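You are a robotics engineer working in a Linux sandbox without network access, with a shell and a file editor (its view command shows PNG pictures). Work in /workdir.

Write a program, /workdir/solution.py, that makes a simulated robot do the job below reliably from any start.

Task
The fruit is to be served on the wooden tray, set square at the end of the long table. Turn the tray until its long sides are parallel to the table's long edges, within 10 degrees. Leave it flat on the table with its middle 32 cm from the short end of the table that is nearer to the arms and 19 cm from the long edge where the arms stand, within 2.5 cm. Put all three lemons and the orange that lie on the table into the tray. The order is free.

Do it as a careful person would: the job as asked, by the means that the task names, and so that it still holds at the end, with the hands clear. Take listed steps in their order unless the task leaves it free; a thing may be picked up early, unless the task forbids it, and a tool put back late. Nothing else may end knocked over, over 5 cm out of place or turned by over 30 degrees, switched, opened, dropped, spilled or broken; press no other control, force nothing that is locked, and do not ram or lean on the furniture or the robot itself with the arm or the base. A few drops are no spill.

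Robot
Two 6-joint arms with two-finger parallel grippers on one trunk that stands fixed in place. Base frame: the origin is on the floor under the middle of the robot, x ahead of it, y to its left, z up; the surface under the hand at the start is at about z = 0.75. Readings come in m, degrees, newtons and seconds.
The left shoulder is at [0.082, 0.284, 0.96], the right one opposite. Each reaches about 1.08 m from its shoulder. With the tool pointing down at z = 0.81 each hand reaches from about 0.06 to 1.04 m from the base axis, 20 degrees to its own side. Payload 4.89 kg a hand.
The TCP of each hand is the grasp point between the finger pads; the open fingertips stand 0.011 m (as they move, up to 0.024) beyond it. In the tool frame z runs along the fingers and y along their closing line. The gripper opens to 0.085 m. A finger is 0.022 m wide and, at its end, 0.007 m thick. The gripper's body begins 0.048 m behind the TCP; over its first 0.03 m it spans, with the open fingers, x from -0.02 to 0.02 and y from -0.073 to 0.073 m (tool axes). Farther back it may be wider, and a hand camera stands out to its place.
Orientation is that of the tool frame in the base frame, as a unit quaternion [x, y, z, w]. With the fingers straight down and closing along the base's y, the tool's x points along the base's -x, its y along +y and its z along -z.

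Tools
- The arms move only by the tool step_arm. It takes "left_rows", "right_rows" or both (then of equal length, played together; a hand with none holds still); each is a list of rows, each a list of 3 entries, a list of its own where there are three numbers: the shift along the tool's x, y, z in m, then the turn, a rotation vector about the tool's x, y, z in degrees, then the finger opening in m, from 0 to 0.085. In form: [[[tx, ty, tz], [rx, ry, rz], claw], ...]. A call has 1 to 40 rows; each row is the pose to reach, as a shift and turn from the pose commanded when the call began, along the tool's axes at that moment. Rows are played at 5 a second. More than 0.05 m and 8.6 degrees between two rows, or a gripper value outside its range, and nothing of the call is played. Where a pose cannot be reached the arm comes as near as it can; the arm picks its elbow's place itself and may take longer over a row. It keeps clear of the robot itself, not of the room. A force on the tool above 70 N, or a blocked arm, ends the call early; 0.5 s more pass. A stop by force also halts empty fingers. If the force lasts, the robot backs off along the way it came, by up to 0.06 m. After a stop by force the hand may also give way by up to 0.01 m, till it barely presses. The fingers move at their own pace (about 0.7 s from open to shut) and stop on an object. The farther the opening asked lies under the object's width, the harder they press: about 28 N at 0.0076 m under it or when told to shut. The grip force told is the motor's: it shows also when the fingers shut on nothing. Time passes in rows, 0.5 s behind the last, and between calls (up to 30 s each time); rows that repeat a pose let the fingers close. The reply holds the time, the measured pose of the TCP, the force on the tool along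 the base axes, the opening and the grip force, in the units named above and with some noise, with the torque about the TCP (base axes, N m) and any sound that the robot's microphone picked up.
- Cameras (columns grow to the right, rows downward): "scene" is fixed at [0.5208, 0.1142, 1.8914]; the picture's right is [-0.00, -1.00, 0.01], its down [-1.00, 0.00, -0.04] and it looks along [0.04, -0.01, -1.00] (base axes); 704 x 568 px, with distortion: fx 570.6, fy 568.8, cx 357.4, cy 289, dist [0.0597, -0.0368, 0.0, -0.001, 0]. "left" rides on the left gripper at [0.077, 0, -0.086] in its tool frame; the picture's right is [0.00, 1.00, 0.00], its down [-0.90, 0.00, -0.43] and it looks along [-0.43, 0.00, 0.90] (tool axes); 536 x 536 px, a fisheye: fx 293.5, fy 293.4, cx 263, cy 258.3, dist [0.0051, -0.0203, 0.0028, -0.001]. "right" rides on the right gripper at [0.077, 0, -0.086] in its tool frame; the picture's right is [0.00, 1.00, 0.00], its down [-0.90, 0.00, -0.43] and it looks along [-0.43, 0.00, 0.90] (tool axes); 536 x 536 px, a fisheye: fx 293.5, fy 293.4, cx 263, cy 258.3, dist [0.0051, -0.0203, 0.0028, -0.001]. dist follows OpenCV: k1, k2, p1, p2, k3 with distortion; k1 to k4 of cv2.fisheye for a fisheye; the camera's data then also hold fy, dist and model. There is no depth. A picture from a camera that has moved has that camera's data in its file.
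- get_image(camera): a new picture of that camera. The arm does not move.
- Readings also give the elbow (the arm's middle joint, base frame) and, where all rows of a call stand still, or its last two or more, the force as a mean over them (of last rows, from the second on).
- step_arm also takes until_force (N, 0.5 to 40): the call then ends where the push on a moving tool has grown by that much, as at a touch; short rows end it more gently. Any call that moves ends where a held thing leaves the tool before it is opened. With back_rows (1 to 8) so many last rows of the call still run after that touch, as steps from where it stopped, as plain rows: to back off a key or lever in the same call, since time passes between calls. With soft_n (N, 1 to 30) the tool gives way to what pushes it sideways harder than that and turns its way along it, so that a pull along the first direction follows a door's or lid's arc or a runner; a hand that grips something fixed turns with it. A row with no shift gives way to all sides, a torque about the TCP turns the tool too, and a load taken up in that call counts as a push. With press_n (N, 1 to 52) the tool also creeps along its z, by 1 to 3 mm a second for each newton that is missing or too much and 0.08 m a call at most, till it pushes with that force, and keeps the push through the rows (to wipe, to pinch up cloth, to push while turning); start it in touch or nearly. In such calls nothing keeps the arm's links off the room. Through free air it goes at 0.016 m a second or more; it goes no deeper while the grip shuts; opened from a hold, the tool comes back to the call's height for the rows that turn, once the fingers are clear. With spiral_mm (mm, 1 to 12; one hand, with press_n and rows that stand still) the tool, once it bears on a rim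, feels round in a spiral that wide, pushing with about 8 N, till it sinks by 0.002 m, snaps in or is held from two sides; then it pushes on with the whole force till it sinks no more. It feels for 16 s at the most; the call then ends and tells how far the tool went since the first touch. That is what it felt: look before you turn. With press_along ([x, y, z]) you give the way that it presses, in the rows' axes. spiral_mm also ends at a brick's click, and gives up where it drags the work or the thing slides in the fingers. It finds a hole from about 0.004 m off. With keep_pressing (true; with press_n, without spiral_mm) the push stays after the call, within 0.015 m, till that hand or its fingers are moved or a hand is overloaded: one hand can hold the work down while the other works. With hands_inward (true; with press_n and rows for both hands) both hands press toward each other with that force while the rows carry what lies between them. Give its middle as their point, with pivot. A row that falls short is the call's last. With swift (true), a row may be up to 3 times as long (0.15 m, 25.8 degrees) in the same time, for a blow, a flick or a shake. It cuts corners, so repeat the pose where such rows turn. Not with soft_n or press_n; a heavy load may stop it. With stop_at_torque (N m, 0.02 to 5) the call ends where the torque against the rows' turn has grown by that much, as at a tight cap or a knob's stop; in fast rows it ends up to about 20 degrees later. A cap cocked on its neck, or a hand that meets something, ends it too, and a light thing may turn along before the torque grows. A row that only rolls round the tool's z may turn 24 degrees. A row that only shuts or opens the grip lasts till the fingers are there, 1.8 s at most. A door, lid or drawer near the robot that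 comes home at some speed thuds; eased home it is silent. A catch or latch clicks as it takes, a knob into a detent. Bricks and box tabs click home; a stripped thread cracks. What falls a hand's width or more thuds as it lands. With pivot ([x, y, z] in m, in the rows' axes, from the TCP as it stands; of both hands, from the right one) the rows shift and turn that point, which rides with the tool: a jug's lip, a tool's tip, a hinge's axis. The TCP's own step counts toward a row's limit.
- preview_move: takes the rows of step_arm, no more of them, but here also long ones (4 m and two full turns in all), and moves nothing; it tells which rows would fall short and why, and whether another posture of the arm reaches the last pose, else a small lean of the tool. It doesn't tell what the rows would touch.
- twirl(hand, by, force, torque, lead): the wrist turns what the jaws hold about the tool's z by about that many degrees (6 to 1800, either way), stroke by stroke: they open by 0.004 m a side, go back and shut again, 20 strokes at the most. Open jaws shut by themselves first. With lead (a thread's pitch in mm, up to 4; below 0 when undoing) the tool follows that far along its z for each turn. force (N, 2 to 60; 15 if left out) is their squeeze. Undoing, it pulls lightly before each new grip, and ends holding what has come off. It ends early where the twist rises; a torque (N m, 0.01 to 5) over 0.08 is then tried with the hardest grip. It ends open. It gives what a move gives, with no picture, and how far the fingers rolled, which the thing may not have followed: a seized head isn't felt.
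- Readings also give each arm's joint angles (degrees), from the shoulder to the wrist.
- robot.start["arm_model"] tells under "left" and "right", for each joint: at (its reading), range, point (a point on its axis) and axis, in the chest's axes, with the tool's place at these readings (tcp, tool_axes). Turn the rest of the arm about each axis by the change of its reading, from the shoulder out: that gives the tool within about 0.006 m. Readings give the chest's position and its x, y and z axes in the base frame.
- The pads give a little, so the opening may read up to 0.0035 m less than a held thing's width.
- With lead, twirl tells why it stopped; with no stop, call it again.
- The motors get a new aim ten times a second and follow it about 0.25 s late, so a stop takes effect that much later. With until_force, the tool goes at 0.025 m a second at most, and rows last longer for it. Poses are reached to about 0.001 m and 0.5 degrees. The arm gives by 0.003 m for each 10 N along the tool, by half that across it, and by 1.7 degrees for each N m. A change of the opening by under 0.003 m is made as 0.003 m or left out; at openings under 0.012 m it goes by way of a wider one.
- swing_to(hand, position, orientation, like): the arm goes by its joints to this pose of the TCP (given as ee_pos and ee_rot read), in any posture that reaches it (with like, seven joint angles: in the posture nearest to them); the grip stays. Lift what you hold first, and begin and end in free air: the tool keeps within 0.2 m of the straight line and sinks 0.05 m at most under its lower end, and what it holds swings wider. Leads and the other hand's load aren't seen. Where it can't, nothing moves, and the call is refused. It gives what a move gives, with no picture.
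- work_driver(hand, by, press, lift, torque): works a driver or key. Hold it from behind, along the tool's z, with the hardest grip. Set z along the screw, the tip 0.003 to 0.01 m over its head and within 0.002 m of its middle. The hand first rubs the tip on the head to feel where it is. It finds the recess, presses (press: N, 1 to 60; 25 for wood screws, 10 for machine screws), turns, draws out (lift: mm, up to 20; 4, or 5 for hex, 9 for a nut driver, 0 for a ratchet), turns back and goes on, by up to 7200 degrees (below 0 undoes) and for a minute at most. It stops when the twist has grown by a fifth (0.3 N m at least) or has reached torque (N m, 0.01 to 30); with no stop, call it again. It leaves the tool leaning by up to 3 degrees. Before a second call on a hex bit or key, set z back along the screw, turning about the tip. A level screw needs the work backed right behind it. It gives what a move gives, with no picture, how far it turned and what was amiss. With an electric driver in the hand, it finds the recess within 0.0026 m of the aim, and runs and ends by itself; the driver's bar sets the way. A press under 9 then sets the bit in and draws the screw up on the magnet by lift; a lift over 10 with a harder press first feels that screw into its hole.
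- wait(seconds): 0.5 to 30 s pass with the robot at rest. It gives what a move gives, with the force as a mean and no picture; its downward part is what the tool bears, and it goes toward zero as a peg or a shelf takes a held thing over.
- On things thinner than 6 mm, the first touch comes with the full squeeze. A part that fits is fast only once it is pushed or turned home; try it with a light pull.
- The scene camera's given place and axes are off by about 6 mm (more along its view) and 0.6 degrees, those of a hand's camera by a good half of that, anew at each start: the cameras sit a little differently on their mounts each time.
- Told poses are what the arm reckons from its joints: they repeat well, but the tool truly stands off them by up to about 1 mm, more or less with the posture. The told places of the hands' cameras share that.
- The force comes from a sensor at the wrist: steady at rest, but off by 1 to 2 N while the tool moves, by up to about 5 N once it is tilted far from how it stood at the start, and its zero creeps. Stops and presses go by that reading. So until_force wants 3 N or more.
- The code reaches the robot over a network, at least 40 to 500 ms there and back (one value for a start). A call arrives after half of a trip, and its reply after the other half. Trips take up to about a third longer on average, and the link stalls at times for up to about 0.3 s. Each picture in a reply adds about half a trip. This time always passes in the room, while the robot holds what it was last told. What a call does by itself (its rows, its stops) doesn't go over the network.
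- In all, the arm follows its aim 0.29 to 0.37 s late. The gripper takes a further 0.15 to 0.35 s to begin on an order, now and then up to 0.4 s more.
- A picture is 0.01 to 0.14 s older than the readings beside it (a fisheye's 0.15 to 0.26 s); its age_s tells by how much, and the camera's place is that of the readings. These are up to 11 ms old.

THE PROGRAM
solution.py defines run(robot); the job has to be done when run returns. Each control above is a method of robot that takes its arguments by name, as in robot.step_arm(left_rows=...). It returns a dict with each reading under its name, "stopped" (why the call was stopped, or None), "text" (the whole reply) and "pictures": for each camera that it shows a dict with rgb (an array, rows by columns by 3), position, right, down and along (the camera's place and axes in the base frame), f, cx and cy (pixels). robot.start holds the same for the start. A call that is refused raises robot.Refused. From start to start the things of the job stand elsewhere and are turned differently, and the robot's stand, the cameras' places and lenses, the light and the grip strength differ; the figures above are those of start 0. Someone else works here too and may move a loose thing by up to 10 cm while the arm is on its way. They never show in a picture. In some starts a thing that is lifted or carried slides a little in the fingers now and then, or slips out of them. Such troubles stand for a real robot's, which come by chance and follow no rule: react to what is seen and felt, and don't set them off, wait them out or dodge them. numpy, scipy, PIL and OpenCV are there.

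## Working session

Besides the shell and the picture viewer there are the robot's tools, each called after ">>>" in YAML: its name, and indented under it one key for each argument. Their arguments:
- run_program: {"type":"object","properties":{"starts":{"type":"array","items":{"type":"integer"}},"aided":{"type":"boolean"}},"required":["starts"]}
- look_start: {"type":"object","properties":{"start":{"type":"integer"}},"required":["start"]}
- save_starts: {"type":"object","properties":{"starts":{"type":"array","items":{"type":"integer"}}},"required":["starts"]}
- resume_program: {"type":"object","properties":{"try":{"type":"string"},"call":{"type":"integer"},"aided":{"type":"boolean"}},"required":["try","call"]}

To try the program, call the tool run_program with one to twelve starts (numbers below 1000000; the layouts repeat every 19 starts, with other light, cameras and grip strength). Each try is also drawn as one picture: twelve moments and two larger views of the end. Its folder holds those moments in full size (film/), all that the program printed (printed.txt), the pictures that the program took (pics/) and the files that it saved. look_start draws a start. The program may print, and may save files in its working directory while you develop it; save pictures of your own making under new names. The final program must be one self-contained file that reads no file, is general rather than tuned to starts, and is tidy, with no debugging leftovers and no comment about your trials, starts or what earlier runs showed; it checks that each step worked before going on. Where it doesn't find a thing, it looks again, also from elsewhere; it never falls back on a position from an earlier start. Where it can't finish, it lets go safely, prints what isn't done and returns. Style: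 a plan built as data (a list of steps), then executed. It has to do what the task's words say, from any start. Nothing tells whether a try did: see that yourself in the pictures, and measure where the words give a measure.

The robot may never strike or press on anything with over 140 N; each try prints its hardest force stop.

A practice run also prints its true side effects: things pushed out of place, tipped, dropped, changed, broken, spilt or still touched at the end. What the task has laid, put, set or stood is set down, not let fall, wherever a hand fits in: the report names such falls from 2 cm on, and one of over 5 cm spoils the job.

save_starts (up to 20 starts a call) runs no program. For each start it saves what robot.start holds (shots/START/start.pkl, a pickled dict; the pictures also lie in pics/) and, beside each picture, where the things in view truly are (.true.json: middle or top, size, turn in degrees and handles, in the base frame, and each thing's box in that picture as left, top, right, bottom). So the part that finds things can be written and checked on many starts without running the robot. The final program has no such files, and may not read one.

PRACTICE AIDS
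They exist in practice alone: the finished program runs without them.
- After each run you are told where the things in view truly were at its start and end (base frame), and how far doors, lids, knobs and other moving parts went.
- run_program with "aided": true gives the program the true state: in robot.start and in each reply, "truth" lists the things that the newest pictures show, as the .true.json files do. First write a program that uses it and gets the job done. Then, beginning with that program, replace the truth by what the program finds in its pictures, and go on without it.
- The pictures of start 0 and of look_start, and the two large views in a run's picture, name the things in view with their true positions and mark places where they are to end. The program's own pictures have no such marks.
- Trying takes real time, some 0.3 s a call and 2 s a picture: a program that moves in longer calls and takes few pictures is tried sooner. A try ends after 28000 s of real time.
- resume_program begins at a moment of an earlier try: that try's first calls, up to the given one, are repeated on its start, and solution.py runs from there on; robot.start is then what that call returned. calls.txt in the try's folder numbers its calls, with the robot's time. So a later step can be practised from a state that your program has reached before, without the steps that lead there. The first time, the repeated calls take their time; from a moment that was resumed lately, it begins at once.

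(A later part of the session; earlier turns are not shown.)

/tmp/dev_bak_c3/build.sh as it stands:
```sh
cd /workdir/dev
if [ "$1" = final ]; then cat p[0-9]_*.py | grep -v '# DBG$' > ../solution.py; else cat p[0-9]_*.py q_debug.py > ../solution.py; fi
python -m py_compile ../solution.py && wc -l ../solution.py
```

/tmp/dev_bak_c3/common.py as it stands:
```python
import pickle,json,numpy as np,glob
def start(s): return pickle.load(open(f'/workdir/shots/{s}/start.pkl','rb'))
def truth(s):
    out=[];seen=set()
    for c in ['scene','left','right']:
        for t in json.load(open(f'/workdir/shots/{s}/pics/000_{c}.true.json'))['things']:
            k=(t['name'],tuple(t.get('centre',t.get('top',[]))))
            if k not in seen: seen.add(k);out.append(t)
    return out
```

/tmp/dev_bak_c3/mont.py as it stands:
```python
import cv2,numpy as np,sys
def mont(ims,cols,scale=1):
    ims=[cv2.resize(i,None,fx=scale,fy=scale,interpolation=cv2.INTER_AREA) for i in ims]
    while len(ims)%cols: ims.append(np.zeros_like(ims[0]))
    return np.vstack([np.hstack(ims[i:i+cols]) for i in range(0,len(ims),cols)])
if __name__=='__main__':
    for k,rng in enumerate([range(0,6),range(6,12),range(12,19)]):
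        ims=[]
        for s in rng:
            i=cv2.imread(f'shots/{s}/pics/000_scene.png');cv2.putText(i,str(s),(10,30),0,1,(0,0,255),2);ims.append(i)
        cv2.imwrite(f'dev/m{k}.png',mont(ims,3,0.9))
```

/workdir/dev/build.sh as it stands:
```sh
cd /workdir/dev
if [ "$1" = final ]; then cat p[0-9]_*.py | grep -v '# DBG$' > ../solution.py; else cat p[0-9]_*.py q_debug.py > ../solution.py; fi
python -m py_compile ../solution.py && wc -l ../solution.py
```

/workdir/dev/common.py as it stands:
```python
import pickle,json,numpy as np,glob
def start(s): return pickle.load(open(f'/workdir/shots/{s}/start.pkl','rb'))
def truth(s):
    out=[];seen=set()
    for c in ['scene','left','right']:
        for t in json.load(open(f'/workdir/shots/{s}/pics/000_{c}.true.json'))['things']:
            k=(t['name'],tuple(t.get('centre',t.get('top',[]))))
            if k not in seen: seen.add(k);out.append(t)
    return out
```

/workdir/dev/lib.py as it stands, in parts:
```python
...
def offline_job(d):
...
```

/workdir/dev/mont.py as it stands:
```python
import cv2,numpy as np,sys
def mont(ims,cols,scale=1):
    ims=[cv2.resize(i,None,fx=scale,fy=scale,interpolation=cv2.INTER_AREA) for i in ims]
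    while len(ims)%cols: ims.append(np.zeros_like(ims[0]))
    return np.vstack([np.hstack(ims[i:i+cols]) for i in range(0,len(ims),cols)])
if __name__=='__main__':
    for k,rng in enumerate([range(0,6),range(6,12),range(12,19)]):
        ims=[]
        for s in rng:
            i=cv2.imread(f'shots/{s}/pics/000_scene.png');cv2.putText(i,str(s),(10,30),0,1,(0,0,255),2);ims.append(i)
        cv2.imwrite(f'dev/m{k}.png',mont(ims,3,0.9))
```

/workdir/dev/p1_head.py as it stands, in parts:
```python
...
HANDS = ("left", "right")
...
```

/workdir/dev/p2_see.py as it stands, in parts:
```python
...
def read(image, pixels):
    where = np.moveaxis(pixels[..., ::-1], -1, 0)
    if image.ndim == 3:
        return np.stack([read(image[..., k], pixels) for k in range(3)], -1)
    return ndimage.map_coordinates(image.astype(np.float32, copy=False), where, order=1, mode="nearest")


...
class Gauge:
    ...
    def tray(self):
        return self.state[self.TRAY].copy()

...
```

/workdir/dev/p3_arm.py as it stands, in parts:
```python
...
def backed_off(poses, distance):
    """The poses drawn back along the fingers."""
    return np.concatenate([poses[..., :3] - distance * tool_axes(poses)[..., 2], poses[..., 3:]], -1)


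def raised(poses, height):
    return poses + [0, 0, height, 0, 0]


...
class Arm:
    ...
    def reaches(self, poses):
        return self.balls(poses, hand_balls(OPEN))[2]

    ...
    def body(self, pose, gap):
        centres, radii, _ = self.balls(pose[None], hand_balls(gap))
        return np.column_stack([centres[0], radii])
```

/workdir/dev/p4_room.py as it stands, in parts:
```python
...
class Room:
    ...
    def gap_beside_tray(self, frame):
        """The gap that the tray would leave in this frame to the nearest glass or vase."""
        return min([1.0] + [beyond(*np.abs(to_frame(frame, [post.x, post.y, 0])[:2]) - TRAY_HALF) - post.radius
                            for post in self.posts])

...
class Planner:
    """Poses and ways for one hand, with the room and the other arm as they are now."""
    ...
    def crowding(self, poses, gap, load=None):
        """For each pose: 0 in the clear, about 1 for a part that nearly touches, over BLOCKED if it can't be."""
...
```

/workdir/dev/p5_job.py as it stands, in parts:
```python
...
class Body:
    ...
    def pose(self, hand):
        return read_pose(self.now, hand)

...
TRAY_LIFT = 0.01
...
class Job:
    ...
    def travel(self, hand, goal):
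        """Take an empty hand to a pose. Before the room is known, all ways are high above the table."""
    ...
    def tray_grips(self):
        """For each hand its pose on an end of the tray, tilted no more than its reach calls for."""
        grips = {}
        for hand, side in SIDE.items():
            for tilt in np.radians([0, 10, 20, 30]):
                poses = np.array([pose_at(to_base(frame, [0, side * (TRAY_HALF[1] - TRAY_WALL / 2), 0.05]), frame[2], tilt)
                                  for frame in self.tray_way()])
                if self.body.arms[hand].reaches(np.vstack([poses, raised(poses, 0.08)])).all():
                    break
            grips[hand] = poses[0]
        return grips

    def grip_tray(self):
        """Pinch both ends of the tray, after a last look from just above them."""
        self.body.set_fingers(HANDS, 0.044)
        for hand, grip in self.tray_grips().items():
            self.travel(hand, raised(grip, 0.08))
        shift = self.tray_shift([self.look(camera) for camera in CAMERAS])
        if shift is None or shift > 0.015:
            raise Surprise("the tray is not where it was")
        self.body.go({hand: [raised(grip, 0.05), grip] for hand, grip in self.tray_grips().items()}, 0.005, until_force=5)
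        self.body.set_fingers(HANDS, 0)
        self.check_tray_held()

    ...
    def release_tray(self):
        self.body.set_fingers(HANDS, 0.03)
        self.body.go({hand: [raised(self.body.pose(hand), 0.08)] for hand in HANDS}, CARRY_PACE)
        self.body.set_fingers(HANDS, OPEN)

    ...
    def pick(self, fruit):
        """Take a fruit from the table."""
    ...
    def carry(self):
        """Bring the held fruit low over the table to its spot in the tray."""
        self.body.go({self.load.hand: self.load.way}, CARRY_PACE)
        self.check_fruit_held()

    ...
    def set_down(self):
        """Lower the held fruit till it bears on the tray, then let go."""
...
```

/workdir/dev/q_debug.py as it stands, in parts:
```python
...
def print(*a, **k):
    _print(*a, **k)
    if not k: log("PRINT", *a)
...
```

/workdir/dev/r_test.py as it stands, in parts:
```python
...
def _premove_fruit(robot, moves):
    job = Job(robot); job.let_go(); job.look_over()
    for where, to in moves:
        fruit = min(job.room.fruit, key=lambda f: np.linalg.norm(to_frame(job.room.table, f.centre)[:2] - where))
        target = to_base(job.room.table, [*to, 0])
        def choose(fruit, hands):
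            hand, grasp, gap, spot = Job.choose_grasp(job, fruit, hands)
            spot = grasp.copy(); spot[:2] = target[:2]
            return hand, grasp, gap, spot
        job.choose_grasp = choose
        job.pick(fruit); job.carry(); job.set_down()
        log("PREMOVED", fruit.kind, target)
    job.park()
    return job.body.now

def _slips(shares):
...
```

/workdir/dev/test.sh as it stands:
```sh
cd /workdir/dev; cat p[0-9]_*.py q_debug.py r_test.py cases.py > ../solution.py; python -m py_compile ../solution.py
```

```bash
cd /workdir; grep -v "STOP\|held\|MOVED half" runs/016_start73/log.txt | cut -c1-200 | head -16; cat > dev/t26.py <<'E'
from lib import *
np.set_printoptions(precision=3,suppress=True,linewidth=200)
j,views,around=offline_job('/workdir/runs/016_start73')
j.room.tray=j.room.tray+[.04,.09,0]
G=j.tray_grips();print(G)
for h in HANDS:
    for t in (0,10,20,30,40):
        p=G[h].copy();p[4]=np.radians(t)
        print(h,t,j.body.arms[h].reaches(np.array([p,raised(p,.08)])))
L=j.body.arms['left'].body(raised(G['left'],.08),.044)
P=Planner(j.room,j.body.arms['right'],L)
print(P.crowding(np.array([G['right'],raised(G['right'],.08)]),.044))
R=j.body.arms['right'].body(raised(G['right'],.08),.044)
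D=np.linalg.norm(L[:,None,:3]-R[None,:,:3],axis=-1)-L[:,None,3]-R[None,:,3];print(D.min(),np.unravel_index(D.argmin(),D.shape))
print(j.body.arms['right'].shoulder,j.body.arms['right'].upper,j.body.arms['right'].fore,j.body.arms['right'].hand_length,j.body.arms['right'].wrist_length,j.body.arms['right'].aside)
E
cd dev; python t26.py
```

```text
   0.0 cwd /workdir/runs/016_start73
   0.0 (np.float64(0.59), np.float64(0.23), np.float64(0.99))
   0.0 CASE ('tray', (0.04, 0.09, 0))
  42.6 survey [0.43 0.39 0.  ] [0.5939 0.5772 0.0018] [ 0.7863  0.3605 -0.2939] [[0.959, -0.206, 0.061, 0.19], [0.976, 0.091, 0.049, 0.136]] [[-0.06, -0.99, -0.0], [-0.01, -0.73, 0.07]]
  56.2 look [ 0.7862  0.3608 -0.2937] [ 0.7694  0.2754 -0.0678] [('l', [0.729, -0.062], 1), ('o', [0.949, -0.092], 1), ('l', [0.671, -0.228], 1), ('l', [0.865, -0.212], 1)]
  67.1  see tray [ 0.7862  0.3607 -0.2973]
  74.4  tray [(0.0107, [1.3, 3.9, 1.5]), (0.0107, [-0.2, -3.5, 0.6])]
  78.3    MOVED wooden tray [0.827 0.451 0.785] -107.0
  78.3  tray [(0.0107, [2.7, 6.7, -5.1]), (0.0107, [-1.9, -7.4, 0.4])]
  82.1  tray [(0.0107, [0.4, 0.9, -1.4]), (0.0107, [2.0, -1.0, 1.4])]
  98.5 PREMOVED tray [ 0.82616519  0.4507599  -0.29367721]
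 134.9 survey [0.37 0.24 0.  ] [0.5943 0.5769 0.0019] [ 0.8261  0.4516 -0.2889] [[0.956, -0.206, 0.061, 0.19], [0.976, 0.091, 0.049, 0.136]] [[-0.06, -0.98, -0.0], [-0.01, -0.73, 0.08]]
 148.4 look [ 0.8264  0.4517 -0.2886] [ 0.7699  0.2753 -0.0681] [('l', [0.729, -0.062], 1), ('o', [0.947, -0.089], 1), ('l', [0.67, -0.229], 1), ('l', [0.864, -0.213], 1)]
 155.1 PRINT Looking again, as there is no free way for the right hand.
 170.1 look [ 0.8262  0.4517 -0.2884] [ 0.7699  0.2753 -0.068 ] [('l', [0.729, -0.063], 1), ('o', [0.947, -0.09], 1), ('l', [0.67, -0.229], 1), ('l', [0.864, -0.213], 1)]
 176.5 PRINT Looking again, as there is no free way for the right hand.
{'left': array([ 0.891,  0.664,  0.8  , -0.294,  0.   ]), 'right': array([ 0.762,  0.238,  0.8  , -0.294,  0.524])}
left 0 [ True  True]
left 10 [ True  True]
left 20 [ True  True]
left 30 [ True  True]
left 40 [ True  True]
right 0 [False False]
right 10 [False False]
right 20 [False False]
right 30 [ True False]
right 40 [ True  True]
[   0.235 5000.   ]
0.26174509915448163 (np.int64(22), np.int64(16))
[ 0.06 -0.42  0.96] 0.42499972982960826 0.3919564154039196 0.24201061 0.0999729764421491 0.134019
```

```bash
cd /workdir/dev; python - <<'E'
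p='p5_job.py';s=open(p).read()
s=s.replace("reaches(np.vstack([poses, raised(poses, 0.08)])).all()","reaches(raised(poses, TRAY_LIFT)).all()")
s=s.replace("self.travel(hand, raised(grip, 0.08))","self.travel(hand, backed_off(grip, 0.08))")
s=s.replace("{hand: [raised(grip, 0.05), grip] for","{hand: [backed_off(grip, 0.05), grip] for")
s=s.replace("{hand: [raised(self.body.pose(hand), 0.08)] for hand in HANDS}","{hand: [backed_off(self.body.pose(hand), 0.08)] for hand in HANDS}")
open(p,'w').write(s)
p='r_test.py';s=open(p).read()
s=s.replace("""        job.choose_grasp = choose
        job.pick(fruit); job.carry(); job.set_down()
""","""        job.choose_grasp = choose
        old = Planner.way
        Planner.way = lambda self, a, b, gap, load=None: old(self, a, b, gap) if load is None else np.array([a, b])
        job.pick(fruit); job.carry(); job.set_down()
        Planner.way = old
""")
open(p,'w').write(s)
E
cat > t27.py <<'E'
from lib import *
np.set_printoptions(precision=3,suppress=True,linewidth=200)
j,views,around=offline_job('/workdir/runs/016_start73')
t0=j.room.tray.copy()
for a in range(0,360,30):
  o=[]
  for r in (0,.05,.1):
    j.room.tray=t0+[r*np.cos(np.radians(a)),r*np.sin(np.radians(a)),0]
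    G=j.tray_grips()
    o.append((round(j.room.gap_beside_tray(j.room.tray),3),[(round(np.degrees(G[h][4])),j.body.arms[h].reaches(np.array([G[h],backed_off(G[h],.08)])).astype(int).tolist()) for h in HANDS]))
  print(a,*o)
E
python t27.py
```

```text
0 (np.float64(0.055), [(0, [1, 1]), (0, [1, 1])]) (np.float64(0.008), [(0, [1, 1]), (10, [1, 1])]) (np.float64(-0.04), [(0, [1, 0]), (20, [1, 1])])
30 (np.float64(0.055), [(0, [1, 1]), (0, [1, 1])]) (np.float64(0.022), [(0, [1, 1]), (10, [1, 1])]) (np.float64(0.01), [(0, [1, 0]), (30, [1, 1])])
60 (np.float64(0.055), [(0, [1, 1]), (0, [1, 1])]) (np.float64(0.047), [(0, [1, 1]), (10, [1, 1])]) (np.float64(0.06), [(0, [1, 1]), (30, [0, 1])])
90 (np.float64(0.055), [(0, [1, 1]), (0, [1, 1])]) (np.float64(0.072), [(0, [1, 1]), (0, [1, 0])]) (np.float64(0.102), [(0, [1, 1]), (20, [1, 1])])
120 (np.float64(0.055), [(0, [1, 1]), (0, [1, 1])]) (np.float64(0.092), [(0, [1, 1]), (0, [1, 1])]) (np.float64(0.133), [(0, [1, 1]), (0, [1, 1])])
150 (np.float64(0.055), [(0, [1, 1]), (0, [1, 1])]) (np.float64(0.104), [(0, [1, 1]), (0, [1, 1])]) (np.float64(0.153), [(0, [1, 1]), (0, [1, 1])])
180 (np.float64(0.055), [(0, [1, 1]), (0, [1, 1])]) (np.float64(0.103), [(0, [1, 1]), (0, [1, 1])]) (np.float64(0.151), [(0, [1, 1]), (0, [1, 1])])
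210 (np.float64(0.055), [(0, [1, 1]), (0, [1, 1])]) (np.float64(0.09), [(0, [1, 1]), (0, [1, 1])]) (np.float64(0.124), [(0, [1, 1]), (0, [1, 1])])
240 (np.float64(0.055), [(0, [1, 1]), (0, [1, 1])]) (np.float64(0.067), [(0, [1, 1]), (0, [1, 1])]) (np.float64(0.078), [(0, [1, 1]), (0, [1, 1])])
270 (np.float64(0.055), [(0, [1, 1]), (0, [1, 1])]) (np.float64(0.041), [(0, [1, 1]), (0, [1, 1])]) (np.float64(0.027), [(0, [1, 1]), (0, [1, 1])])
300 (np.float64(0.055), [(0, [1, 1]), (0, [1, 1])]) (np.float64(0.019), [(0, [1, 1]), (0, [1, 1])]) (np.float64(-0.017), [(0, [1, 1]), (0, [1, 1])])
330 (np.float64(0.055), [(0, [1, 1]), (0, [1, 1])]) (np.float64(0.007), [(0, [1, 1]), (0, [1, 1])]) (np.float64(-0.042), [(0, [1, 1]), (10, [1, 1])])
```

```bash
cd /workdir/dev; python - <<'E'
p='p5_job.py';s=open(p).read()
s=s.replace("reaches(raised(poses, TRAY_LIFT)).all()","reaches(np.vstack([raised(poses, TRAY_LIFT), backed_off(poses, 0.08)])).all()")
open(p,'w').write(s)
E
python t27.py | head -4
cat > cases.py <<'E'
CASES={92:("tray",(0.04,0.09,0)),
95:("fruit",[((0.36,-0.66),(0.31,-0.575)),((0.28,-0.79),(0.25,-0.88)),((0.11,-0.61),(0.04,-0.70))]),
96:("fruit",[((0.04,-0.65),(0.10,-0.73)),((0.28,-0.79),(0.295,-0.70))]),
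80:("fruit",[((0.08,-0.81),(0.10,-0.91)),((0.28,-0.79),(0.29,-0.86))]),
81:("fruit",[((0.36,-0.66),(0.44,-0.63))])}
E
sh test.sh
```

```text
0 (np.float64(0.055), [(0, [1, 1]), (0, [1, 1])]) (np.float64(0.008), [(0, [1, 1]), (10, [1, 1])]) (np.float64(-0.04), [(10, [1, 1]), (20, [1, 1])])
30 (np.float64(0.055), [(0, [1, 1]), (0, [1, 1])]) (np.float64(0.022), [(0, [1, 1]), (10, [1, 1])]) (np.float64(0.01), [(10, [1, 1]), (30, [1, 1])])
60 (np.float64(0.055), [(0, [1, 1]), (0, [1, 1])]) (np.float64(0.047), [(0, [1, 1]), (10, [1, 1])]) (np.float64(0.06), [(0, [1, 1]), (30, [0, 1])])
90 (np.float64(0.055), [(0, [1, 1]), (0, [1, 1])]) (np.float64(0.072), [(0, [1, 1]), (10, [1, 1])]) (np.float64(0.102), [(0, [1, 1]), (20, [1, 1])])
```

>>> run_program:
  starts: [92,95,96,80,81]
  aided: true

```text
start 92: the program ran to its end; ended at 397 s after 172 calls; force stops 0; side effects: none; picture: runs/017_start92/film.png
truly, at the start (base frame, m): wooden tray middle [0.787, 0.36, 0.783], turned -107.0 degrees; table end top [0.74, 0.2, 0.75], turned -90.0 degrees; lemon middle [0.866, -0.216, 0.775], turned -50.0 degrees; tray top [0.787, 0.36, 0.761], turned -107.0 degrees; lemon middle [0.727, -0.064, 0.776], turned -115.0 degrees; lemon middle [0.67, -0.234, 0.778], turned -90.0 degrees; orange middle [0.947, -0.089, 0.784], turned -123.0 degrees; sketched canvas middle [0.831, -0.467, 0.891], turned -94.0 degrees; table easel middle [0.824, -0.462, 0.855], turned -94.0 degrees; tied ruscus bunch middle [0.992, -0.196, 1.038], turned -90.0 degrees; easel back leg middle [0.866, -0.465, 0.85], turned to 26.0 degrees (shut 0.0, open 26.0); glass vase middle [0.961, -0.213, 0.842], turned -90.0 degrees
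truly, at the end (base frame, m): wooden tray middle [0.772, 0.274, 0.781], turned -94.0 degrees; table end top [0.74, 0.2, 0.75], turned -90.0 degrees; lemon middle [0.764, 0.167, 0.784], turned -75.0 degrees; tray top [0.772, 0.274, 0.759], turned -94.0 degrees; lemon middle [0.716, 0.349, 0.785], turned -115.0 degrees; lemon middle [0.832, 0.28, 0.787], turned -105.0 degrees; orange middle [0.838, 0.403, 0.793], turned -89.0 degrees; paper slip middle [0.692, -0.622, 0.755], its own corners [[0.686, -0.602, 0.756], [0.686, -0.641, 0.755], [0.699, -0.641, 0.755], [0.699, -0.602, 0.756]], 100% lying open
truly, parts that move: easel back leg turns from 0 (shut) to 26 (open) degrees: 26 at the start, 14.5 to 26 on the way, 14.5 at the end; wing nut turns from -180 (shut) to 0 (open) degrees: -0 at the start, -0 to -0 on the way, -0 at the end; easel back leg turns from 0 (shut) to 26 (open) degrees: 14.5 at the start, 14.5 to 14.5 on the way, 14.5 at the end; easel back leg turns from 0 (shut) to 26 (open) degrees: 26 at the start, 26 to 26 on the way, 26 at the end
The tray is set and the fruit is served.

start 95: the program ran to its end; ended at 487 s after 207 calls; force stops 0; side effects: hurricane was pushed out of place; picture: runs/017_start95/film.png
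truly, at the start (base frame, m): wooden tray middle [0.736, 0.36, 0.783], turned -107.0 degrees; table end top [0.69, 0.2, 0.75], turned -90.0 degrees; lemon middle [0.816, -0.216, 0.775], turned -50.0 degrees; tray top [0.736, 0.36, 0.761], turned -107.0 degrees; lemon middle [0.652, -0.036, 0.776], turned 176.0 degrees; lemon middle [0.62, -0.234, 0.778], turned -90.0 degrees; orange middle [0.897, -0.089, 0.784], turned -123.0 degrees; tied ruscus bunch middle [0.942, -0.196, 1.038], turned -90.0 degrees; sketched canvas middle [0.781, -0.467, 0.891], turned -94.0 degrees; table easel middle [0.774, -0.462, 0.855], turned -94.0 degrees
truly, at the end (base frame, m): wooden tray middle [0.721, 0.276, 0.781], turned -94.0 degrees; table end top [0.69, 0.2, 0.75], turned -90.0 degrees; lemon middle [0.775, 0.136, 0.784], turned -14.0 degrees; tray top [0.721, 0.276, 0.759], turned -94.0 degrees; lemon middle [0.654, 0.205, 0.785], turned -180.0 degrees; lemon middle [0.781, 0.283, 0.787], turned -113.0 degrees; orange middle [0.666, 0.356, 0.793], turned -119.0 degrees; sketched canvas middle [0.781, -0.467, 0.891], turned -94.0 degrees; paper slip middle [0.642, -0.622, 0.755], its own corners [[0.636, -0.602, 0.756], [0.636, -0.641, 0.755], [0.649, -0.641, 0.755], [0.649, -0.602, 0.756]], 100% lying open; ball pen middle [0.655, -0.63, 0.76], turned -82.0 degrees; flat paint brush middle [0.666, -0.631, 0.76], turned 97.0 degrees; table easel middle [0.774, -0.462, 0.855], turned -94.0 degrees; glass palette middle [0.671, -0.616, 0.753], turned -88.0 degrees
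truly, parts that move: easel back leg turns from 0 (shut) to 26 (open) degrees: 14.5 at the start, 14.5 to 26 on the way, 14.5 at the end; wing nut turns from -180 (shut) to 0 (open) degrees: -0 at the start, -0 to -0 on the way, -0 at the end
The tray is set and the fruit is served.

start 96: the program ran to its end; ended at 428 s after 190 calls; force stops 0; side effects: none; picture: runs/017_start96/film.png
truly, at the start (base frame, m): wooden tray middle [0.787, 0.31, 0.783], turned -107.0 degrees; table end top [0.74, 0.15, 0.75], turned -90.0 degrees; lemon middle [0.866, -0.266, 0.775], turned -50.0 degrees; tray top [0.787, 0.31, 0.761], turned -107.0 degrees; lemon middle [0.629, -0.122, 0.776], turned -146.0 degrees; lemon middle [0.67, -0.284, 0.778], turned -90.0 degrees; orange middle [0.947, -0.139, 0.784], turned -123.0 degrees; tied ruscus bunch middle [0.992, -0.246, 1.038], turned -90.0 degrees; glass vase middle [0.961, -0.263, 0.842], turned -90.0 degrees; sketched canvas middle [0.831, -0.517, 0.891], turned -94.0 degrees; table easel middle [0.824, -0.512, 0.855], turned -94.0 degrees; easel back leg middle [0.866, -0.515, 0.85], turned to 26.0 degrees (shut 0.0, open 26.0); linen placemat middle [0.775, -0.552, 0.751], its own corners [[0.661, -0.393, 0.751], [0.663, -0.713, 0.751], [0.889, -0.711, 0.751], [0.887, -0.391, 0.751]], 100% lying open; half burnt candle middle [0.975, 0.043, 0.803], turned -70.0 degrees
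truly, at the end (base frame, m): wooden tray middle [0.769, 0.224, 0.781], turned -94.0 degrees; table end top [0.74, 0.15, 0.75], turned -90.0 degrees; lemon middle [0.832, 0.234, 0.784], turned -29.0 degrees; tray top [0.769, 0.224, 0.759], turned -94.0 degrees; lemon middle [0.712, 0.301, 0.785], turned -155.0 degrees; lemon middle [0.706, 0.15, 0.787], turned -62.0 degrees; orange middle [0.819, 0.086, 0.793], turned -102.0 degrees
truly, parts that move: easel back leg turns from 0 (shut) to 26 (open) degrees: 26 at the start, 14.5 to 26 on the way, 14.5 at the end; wing nut turns from -180 (shut) to 0 (open) degrees: -0 at the start, -0 to -0 on the way, -0 at the end; easel back leg turns from 0 (shut) to 26 (open) degrees: 14.5 at the start, 14.5 to 14.5 on the way, 14.5 at the end; easel back leg turns from 0 (shut) to 26 (open) degrees: 26 at the start, 26 to 26 on the way, 26 at the end
The tray is set and the fruit is served.

start 80: the program crashed; ended at 122 s after 56 calls; force stops 0; side effects: lemon is still touched; picture: runs/017_start80/film.png
truly, at the start (base frame, m): wooden tray middle [0.687, 0.31, 0.783], turned -107.0 degrees; table end top [0.64, 0.15, 0.75], turned -90.0 degrees; lemon middle [0.766, -0.266, 0.775], turned -50.0 degrees; tray top [0.687, 0.31, 0.761], turned -107.0 degrees; lemon middle [0.592, -0.127, 0.776], turned -134.0 degrees; lemon middle [0.57, -0.284, 0.778], turned -90.0 degrees; orange middle [0.847, -0.139, 0.784], turned -123.0 degrees; tied ruscus bunch middle [0.892, -0.246, 1.038], turned -90.0 degrees; sketched canvas middle [0.731, -0.517, 0.891], turned -94.0 degrees; table easel middle [0.724, -0.512, 0.855], turned -94.0 degrees; easel back leg middle [0.766, -0.515, 0.85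], turned to 26.0 degrees (shut 0.0, open 26.0); glass vase middle [0.861, -0.263, 0.842], turned -90.0 degrees; half burnt candle middle [0.875, 0.043, 0.803], turned -70.0 degrees; candle glass middle [0.876, 0.041, 0.818], turned -90.0 degrees; wing nut middle [0.994, 0.024, 0.937], turned to -0.0 degrees (shut -180.0, open 0.0); linen placemat middle [0.675, -0.552, 0.751], its own corners [[0.561, -0.393, 0.751], [0.563, -0.713, 0.751], [0.789, -0.711, 0.751], [0.787, -0.391, 0.751]], 100% lying open
truly, at the end (base frame, m): wooden tray middle [0.687, 0.31, 0.783], turned -107.0 degrees; table end top [0.64, 0.15, 0.75], turned -90.0 degrees; lemon middle [0.782, -0.317, 0.789], turned -50.0 degrees; tray top [0.687, 0.31, 0.761], turned -107.0 degrees; lemon middle [0.592, -0.127, 0.776], turned -134.0 degrees; lemon middle [0.597, -0.387, 0.778], turned -90.0 degrees; orange middle [0.847, -0.139, 0.784], turned -123.0 degrees; glass vase middle [0.864, -0.265, 0.842], turned -86.0 degrees; easel back leg middle [0.766, -0.515, 0.85], turned to 26.0 degrees (shut 0.0, open 26.0); table easel middle [0.724, -0.512, 0.855], turned -94.0 degrees; sketched canvas middle [0.731, -0.517, 0.891], turned -94.0 degrees; linen placemat middle [0.675, -0.552, 0.751], its own corners [[0.561, -0.393, 0.751], [0.563, -0.713, 0.751], [0.789, -0.711, 0.751], [0.787, -0.391, 0.751]], 100% lying open; tied ruscus bunch middle [0.894, -0.245, 1.038], turned -85.0 degrees; glass candle holder middle [0.885, -0.572, 0.81], turned -90.0 degrees; half burnt candle middle [0.885, -0.572, 0.892], turned -70.0 degrees; workshop card middle [0.669, -0.653, 0.751], its own corners [[0.578, -0.591, 0.751], [0.575, -0.711, 0.751], [0.76, -0.714, 0.751], [0.763, -0.594, 0.751]], 100%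 lying open
truly, parts that move: easel back leg turns from 0 (shut) to 26 (open) degrees: 26 at the start, 14.5 to 26 on the way, 26 at the end; wing nut turns from -180 (shut) to 0 (open) degrees: -0 at the start, -0 to -0 on the way, -0 at the end
Traceback (most recent call last):
  File "solution.py", line 1282, in run
    if case[0] == "fruit": robot.start = {**robot.start, **_premove_fruit(robot, case[1])}
                                                           ~~~~~~~~~~~~~~^^^^^^^^^^^^^^^^
  File "solution.py", line 1240, in _premove_fruit
    job.pick(fruit); job.carry(); job.set_down()
                     ~~~~~~~~~^^
  File "solution.py", line 1091, in carry
    self.body.go({self.load.hand: self.load.way}, CARRY_PACE)
    ~~~~~~~~~~~~^^^^^^^^^^^^^^^^^^^^^^^^^^^^^^^^^^^^^^^^^^^^^
  File "solution.py", line 822, in go
    raise Surprise(f"the {hand} hand fell short")
<run_path>.Surprise: the left hand fell short

start 81: the program crashed; ended at 83 s after 36 calls; force stops 0; side effects: ruscus was pushed out of place; ruscus is still touched; orange is still touched; picture: runs/017_start81/film.png
truly, at the start (base frame, m): wooden tray middle [0.787, 0.31, 0.783], turned -107.0 degrees; table end top [0.74, 0.15, 0.75], turned -90.0 degrees; lemon middle [0.866, -0.266, 0.775], turned -50.0 degrees; tray top [0.787, 0.31, 0.761], turned -107.0 degrees; lemon middle [0.767, -0.148, 0.776], turned 110.0 degrees; lemon middle [0.673, -0.116, 0.778], turned 41.0 degrees; orange middle [0.947, -0.139, 0.784], turned -123.0 degrees; tied ruscus bunch middle [0.992, -0.246, 1.038], turned -90.0 degrees; glass vase middle [0.961, -0.263, 0.842], turned -90.0 degrees; sketched canvas middle [0.831, -0.517, 0.891], turned -94.0 degrees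; table easel middle [0.824, -0.512, 0.855], turned -94.0 degrees; easel back leg middle [0.866, -0.515, 0.85], turned to 26.0 degrees (shut 0.0, open 26.0)
truly, at the end (base frame, m): wooden tray middle [0.787, 0.31, 0.783], turned -107.0 degrees; table end top [0.74, 0.15, 0.75], turned -90.0 degrees; lemon middle [0.866, -0.266, 0.775], turned -50.0 degrees; tray top [0.787, 0.31, 0.761], turned -107.0 degrees; lemon middle [0.767, -0.148, 0.776], turned 110.0 degrees; lemon middle [0.673, -0.116, 0.778], turned 41.0 degrees; orange middle [1.019, -0.107, 0.798], turned -123.0 degrees; easel back leg middle [1.099, 0.005, 0.85], turned to 14.5 degrees (shut 0.0, open 26.0); candle glass middle [0.976, 0.041, 0.818], turned -90.0 degrees; half burnt candle middle [0.975, 0.043, 0.803], turned -70.0 degrees; table easel middle [1.123, 0.008, 0.855], turned 97.0 degrees; glass vase middle [0.961, -0.263, 0.842], turned -90.0 degrees; sketched canvas middle [1.116, 0.007, 0.891], turned 97.0 degrees; linen placemat middle [1.202, 0.075, 0.751], its own corners [[1.092, 0.233, 0.751], [1.097, -0.087, 0.751], [1.312, -0.083, 0.751], [1.307, 0.237, 0.751]], 100% lying open; tied ruscus bunch middle [1.016, -0.278, 1.048], turned -119.0 degrees; workshop card middle [1.192, 0.182, 0.751], its own corners [[1.282, 0.119, 0.751], [1.287, 0.238, 0.751], [1.102, 0.245, 0.751], [1.097, 0.125, 0.751]], 100% lying open
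truly, parts that move: easel back leg turns from 0 (shut) to 26 (open) degrees: 26 at the start, 14.5 to 26 on the way, 14.5 at the end; wing nut turns from -180 (shut) to 0 (open) degrees: -0 at the start, -0 to -0 on the way, -0 at the end; easel back leg turns from 0 (shut) to 26 (open) degrees: 14.5 at the start, 14.5 to 14.5 on the way, 14.5 at the end; easel back leg turns from 0 (shut) to 26 (open) degrees: 26 at the start, 26 to 26 on the way, 26 at the end
Traceback (most recent call last):
  File "solution.py", line 1282, in run
    if case[0] == "fruit": robot.start = {**robot.start, **_premove_fruit(robot, case[1])}
                                                           ~~~~~~~~~~~~~~^^^^^^^^^^^^^^^^
  File "solution.py", line 1240, in _premove_fruit
    job.pick(fruit); job.carry(); job.set_down()
                     ~~~~~~~~~^^
  File "solution.py", line 1091, in carry
    self.body.go({self.load.hand: self.load.way}, CARRY_PACE)
    ~~~~~~~~~~~~^^^^^^^^^^^^^^^^^^^^^^^^^^^^^^^^^^^^^^^^^^^^^
  File "solution.py", line 822, in go
    raise Surprise(f"the {hand} hand fell short")
<run_path>.Surprise: the right hand fell short
```

```bash
cd /workdir; grep -v "STOP.*touch\|held\|MOVED lemon\|MOVED orange" runs/017_start95/log.txt | cut -c1-220 | head -48
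```

```text
   0.0 cwd /workdir/runs/017_start95
   0.0 (np.float64(0.54), np.float64(0.33), np.float64(1.04))
   0.0 CASE ('fruit', [((0.36, -0.66), (0.31, -0.575)), ((0.28, -0.79), (0.25, -0.88)), ((0.11, -0.61), (0.04, -0.7))])
  33.6    MOVED half burnt candle [ 0.935 -0.522  0.892] -70.0
  45.7 survey [0.38 0.38 0.  ] [0.5454 0.5757 0.0044] [ 0.7377  0.3602 -0.2944] [[0.913, -0.207, 0.061, 0.19], [0.929, 0.09, 0.049, 0.136]] [[-0.07, -0.9, -0.0], [-0.01, -0.73, 0.06]]
  61.1 look [ 0.7377  0.3604 -0.2944] [ 0.7217  0.2744 -0.0656] [('l', [0.657, -0.04], 1), ('o', [0.901, -0.092], 1), ('l', [0.62, -0.231], 1), ('l', [0.815, -0.214], 1)]
  61.1  grasp orange [ 0.901 -0.092  0.784] 0.0343 0 [1.2 1.9] left 0.085 [-55.  30.] [0.76 0.43] [-60.  30.]
  67.7  see tray [ 0.7381  0.3606 -0.2944]
  67.7  close [ 0.9005 -0.0909  0.7844] 0.0344 0 True
  67.7  grasp orange [ 0.901 -0.091  0.784] 0.0344 0 [1.2] left 0.085 [-55.  30.] [0.76 0.43] [-60.  30.]
  85.1    MOVED half burnt candle [0.923 0.109 0.803] -85.0
  91.4    MOVED half burnt candle [0.917 0.125 0.803] -106.0
  93.0  grasp lemon [ 0.815 -0.214  0.777] 0.0267 305 [1.5 1.6] left 0.084 [-25.  30.] [0.79 0.42] [-20.  30.]
  96.3  see tray [ 0.7377  0.3602 -0.2962]
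  96.3  close [ 0.8166 -0.2127  0.7752] 0.0252 320 True
  96.3  grasp lemon [ 0.817 -0.213  0.775] 0.0252 320 [1.1] left 0.079 [-20.  35.] [0.79 0.42] [-20.  35.]
 128.3  grasp lemon [ 0.657 -0.04   0.775] 0.0253 350 [0.1 0.2] left 0.077 [-10.   0.] [0.7  0.45] [-20.   0.]
 131.6  see tray [ 0.7373  0.3604 -0.2964]
 131.6  close [ 0.6556 -0.0356  0.7753] 0.0253 355 True
 131.6  grasp lemon [ 0.656 -0.036  0.775] 0.0253 355 [0.] left 0.077 [-5.  0.] [0.7  0.45] [0. 0.]
 210.6 survey [0.36 0.38 0.01] [0.5456 0.576  0.0031] [ 0.7377  0.36   -0.2946] [[0.912, -0.207, 0.061, 0.19], [0.919, 0.12, 0.049, 0.136]] [[-0.07, -0.94, -0.0], [-0.01, -0.73, 0.07]]
 226.1 look [ 0.738   0.3602 -0.295 ] [ 0.7217  0.2744 -0.0667] [('o', [0.861, 0.001], 1), ('l', [0.588, -0.129], 1), ('l', [0.62, -0.231], 1), ('l', [0.798, -0.307], 1)]
 226.1  grasp orange [0.861 0.001 0.784] 0.0343 0 [0.5 1. ] left 0.085 [-15.  10.] [0.7  0.45] [-20.  10.]
 232.3  see tray [ 0.7376  0.3605 -0.297 ]
 232.3  close [0.8591 0.0043 0.7845] 0.0345 0 True
 232.3  grasp orange [0.859 0.004 0.784] 0.0345 0 [0.5] left 0.085 [-10.  10.] [0.7  0.45] [-20.  10.]
 275.8  see tray [ 0.7376  0.3602 -0.2949]
 284.1  tray [(0.0109, [0.7, 3.9, 0.5]), (0.0105, [-2.1, -6.1, 1.1])]
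 288.6    MOVED wooden tray [0.721 0.275 0.786] -94.0
 288.6  tray [(0.0109, [1.1, 8.4, -6.6]), (0.0109, [-0.4, -8.7, -3.9])]
 293.5  tray [(0.0109, [0.2, 0.0, 0.1]), (0.0105, [0.7, -0.6, 1.0])]
 320.6 look [ 0.722   0.2753 -0.0592] [ 0.7215  0.2743 -0.0673] [('l', [0.587, -0.13], 1), ('l', [0.621, -0.238], 1), ('l', [0.798, -0.306], 1), ('o', [0.667, 0.356], 1)]
 320.6  grasp lemon [ 0.587 -0.13   0.775] 0.0249 170 [0.1 0.1] right 0.076 [-10.   0.] [0.66 0.2 ] [-20.   0.]
 325.5  see tray [ 0.7223  0.2758 -0.0596]
 325.5  close [ 0.5891 -0.1236  0.7751] 0.0251 355 True
 325.5  grasp lemon [ 0.589 -0.124  0.775] 0.0251 355 [0.] right 0.076 [-5.  0.] [0.66 0.2 ] [0. 0.]
 363.1  grasp lemon [ 0.621 -0.238  0.776] 0.0265 75 [0.5 1. ] left 0.079 [70.  0.] [0.78 0.29] [60.  0.]
 374.2  see tray [ 0.722   0.2753 -0.0607]
 374.2  close [ 0.6208 -0.2306  0.7782] 0.0282 270 True
 374.2  grasp lemon [ 0.621 -0.231  0.778] 0.0282 270 [0.7] left 0.083 [80.  0.] [0.78 0.29] [60.  0.]
 415.8  grasp lemon [ 0.798 -0.306  0.776] 0.0255 120 [1.9 1.6] right 0.078 [-45.  35.] [0.77 0.14] [ 0. 35.]
 424.2  see tray [ 0.7221  0.2751 -0.0601]
 424.2  close [ 0.7988 -0.3031  0.7747] 0.0247 125 True
 424.2  grasp lemon [ 0.799 -0.303  0.775] 0.0247 125 [1.3] right 0.078 [-35.  30.] [0.77 0.14] [ 0. 30.]
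 482.9 look [ 0.722   0.2757 -0.0597] [ 0.7214  0.2742 -0.0675] [('o', [0.667, 0.356], 1), ('l', [0.658, 0.205], 1), ('l', [0.783, 0.286], 1), ('l', [0.773, 0.138], 1)]
 487.1 PRINT The tray is set and the fruit is served.
```

View /workdir/runs/017_start95/film.png

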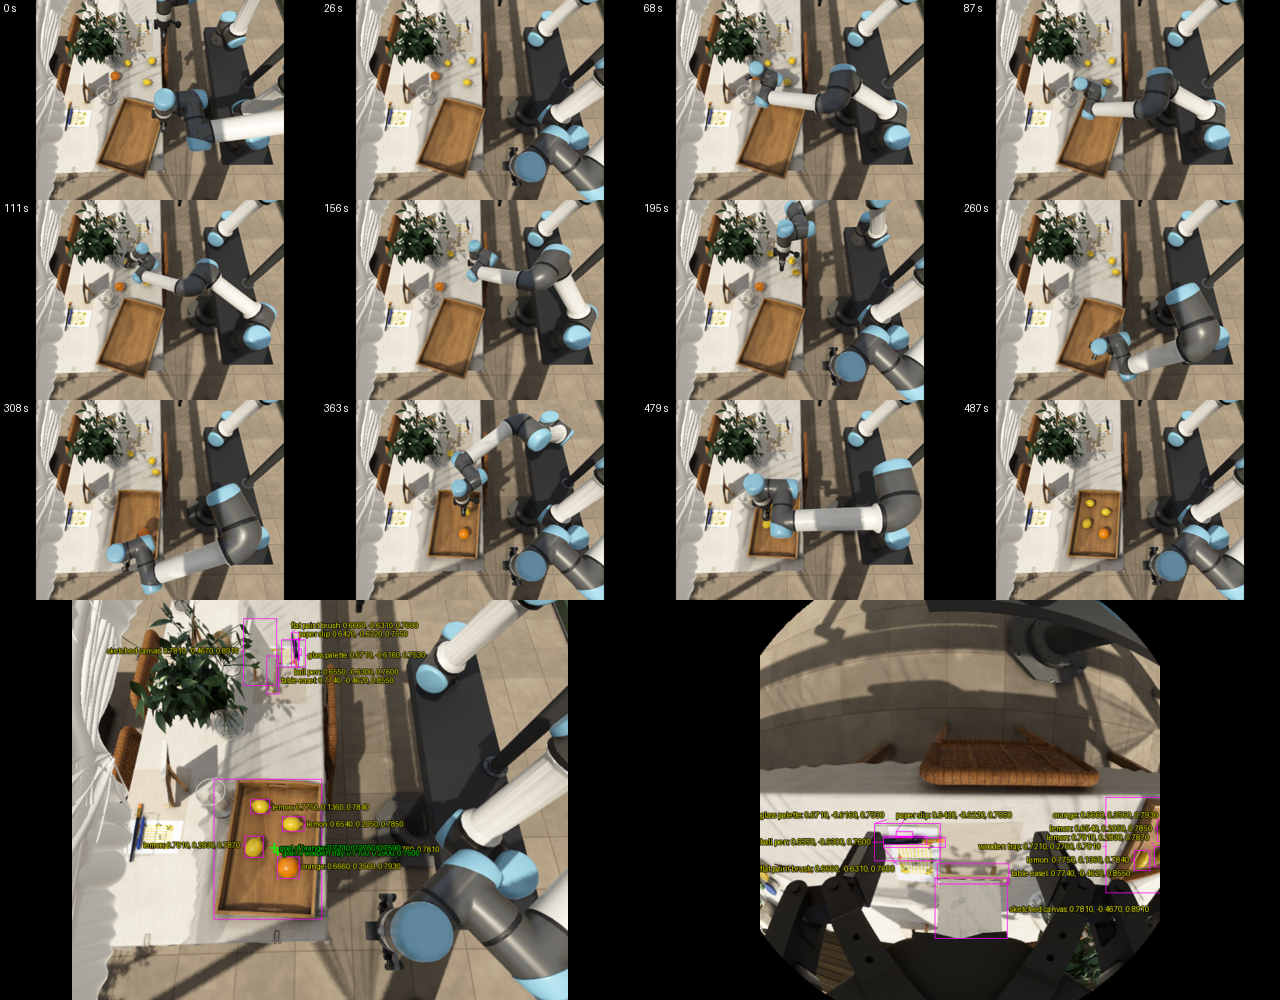

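```bash
cd /workdir; sh dev/build.sh final; python -m pyflakes solution.py 2>&1 | head; grep -n "DBG\|log(\|open(\|import os\|truth\|start [0-9]\|trial" solution.py; awk 'length>120{print FILENAME": "FNR": "length}' dev/p[1-5]_*.py; python - <<'E'
import ast,re
s=open('/workdir/solution.py').read();t=ast.parse(s)
names=set()
for n in ast.walk(t):
    if isinstance(n,(ast.FunctionDef,ast.ClassDef)):names.add(n.name)
    if isinstance(n,ast.Name) and isinstance(n.ctx,ast.Store):names.add(n.id)
    if isinstance(n,ast.Attribute) and isinstance(n.ctx,ast.Store):names.add(n.attr)
    if isinstance(n,ast.alias):names.add(n.asname or n.name)
print([n for n in names if len(re.findall(r'\b'+re.escape(n)+r'\b',s))<2])
for f in ast.walk(t):
    if isinstance(f,ast.FunctionDef):
        st={n.id for n in ast.walk(f) if isinstance(n,ast.Name) and isinstance(n.ctx,ast.Store)}|{a.arg for a in f.args.args}
        ld={n.id for n in ast.walk(f) if isinstance(n,ast.Name) and isinstance(n.ctx,ast.Load)}
        if st-ld-{'_','self'}:print(f.name,st-ld)
E
```

```text
1169 ../solution.py
python3.13: No module named pyflakes
82:        logs = np.log(self.rgb) - np.median(np.log(pale), 0).astype(np.float32)
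dev/p2_see.py: 158: 121
dev/p2_see.py: 360: 122
dev/p2_see.py: 366: 122
dev/p4_room.py: 73: 123
dev/p4_room.py: 180: 121
dev/p5_job.py: 57: 123
dev/p5_job.py: 172: 194
dev/p5_job.py: 192: 166
dev/p5_job.py: 200: 124
dev/p5_job.py: 233: 123
dev/p5_job.py: 248: 126
dev/p5_job.py: 262: 123
dev/p5_job.py: 288: 287
dev/p5_job.py: 306: 130
dev/p5_job.py: 333: 179
[]
```

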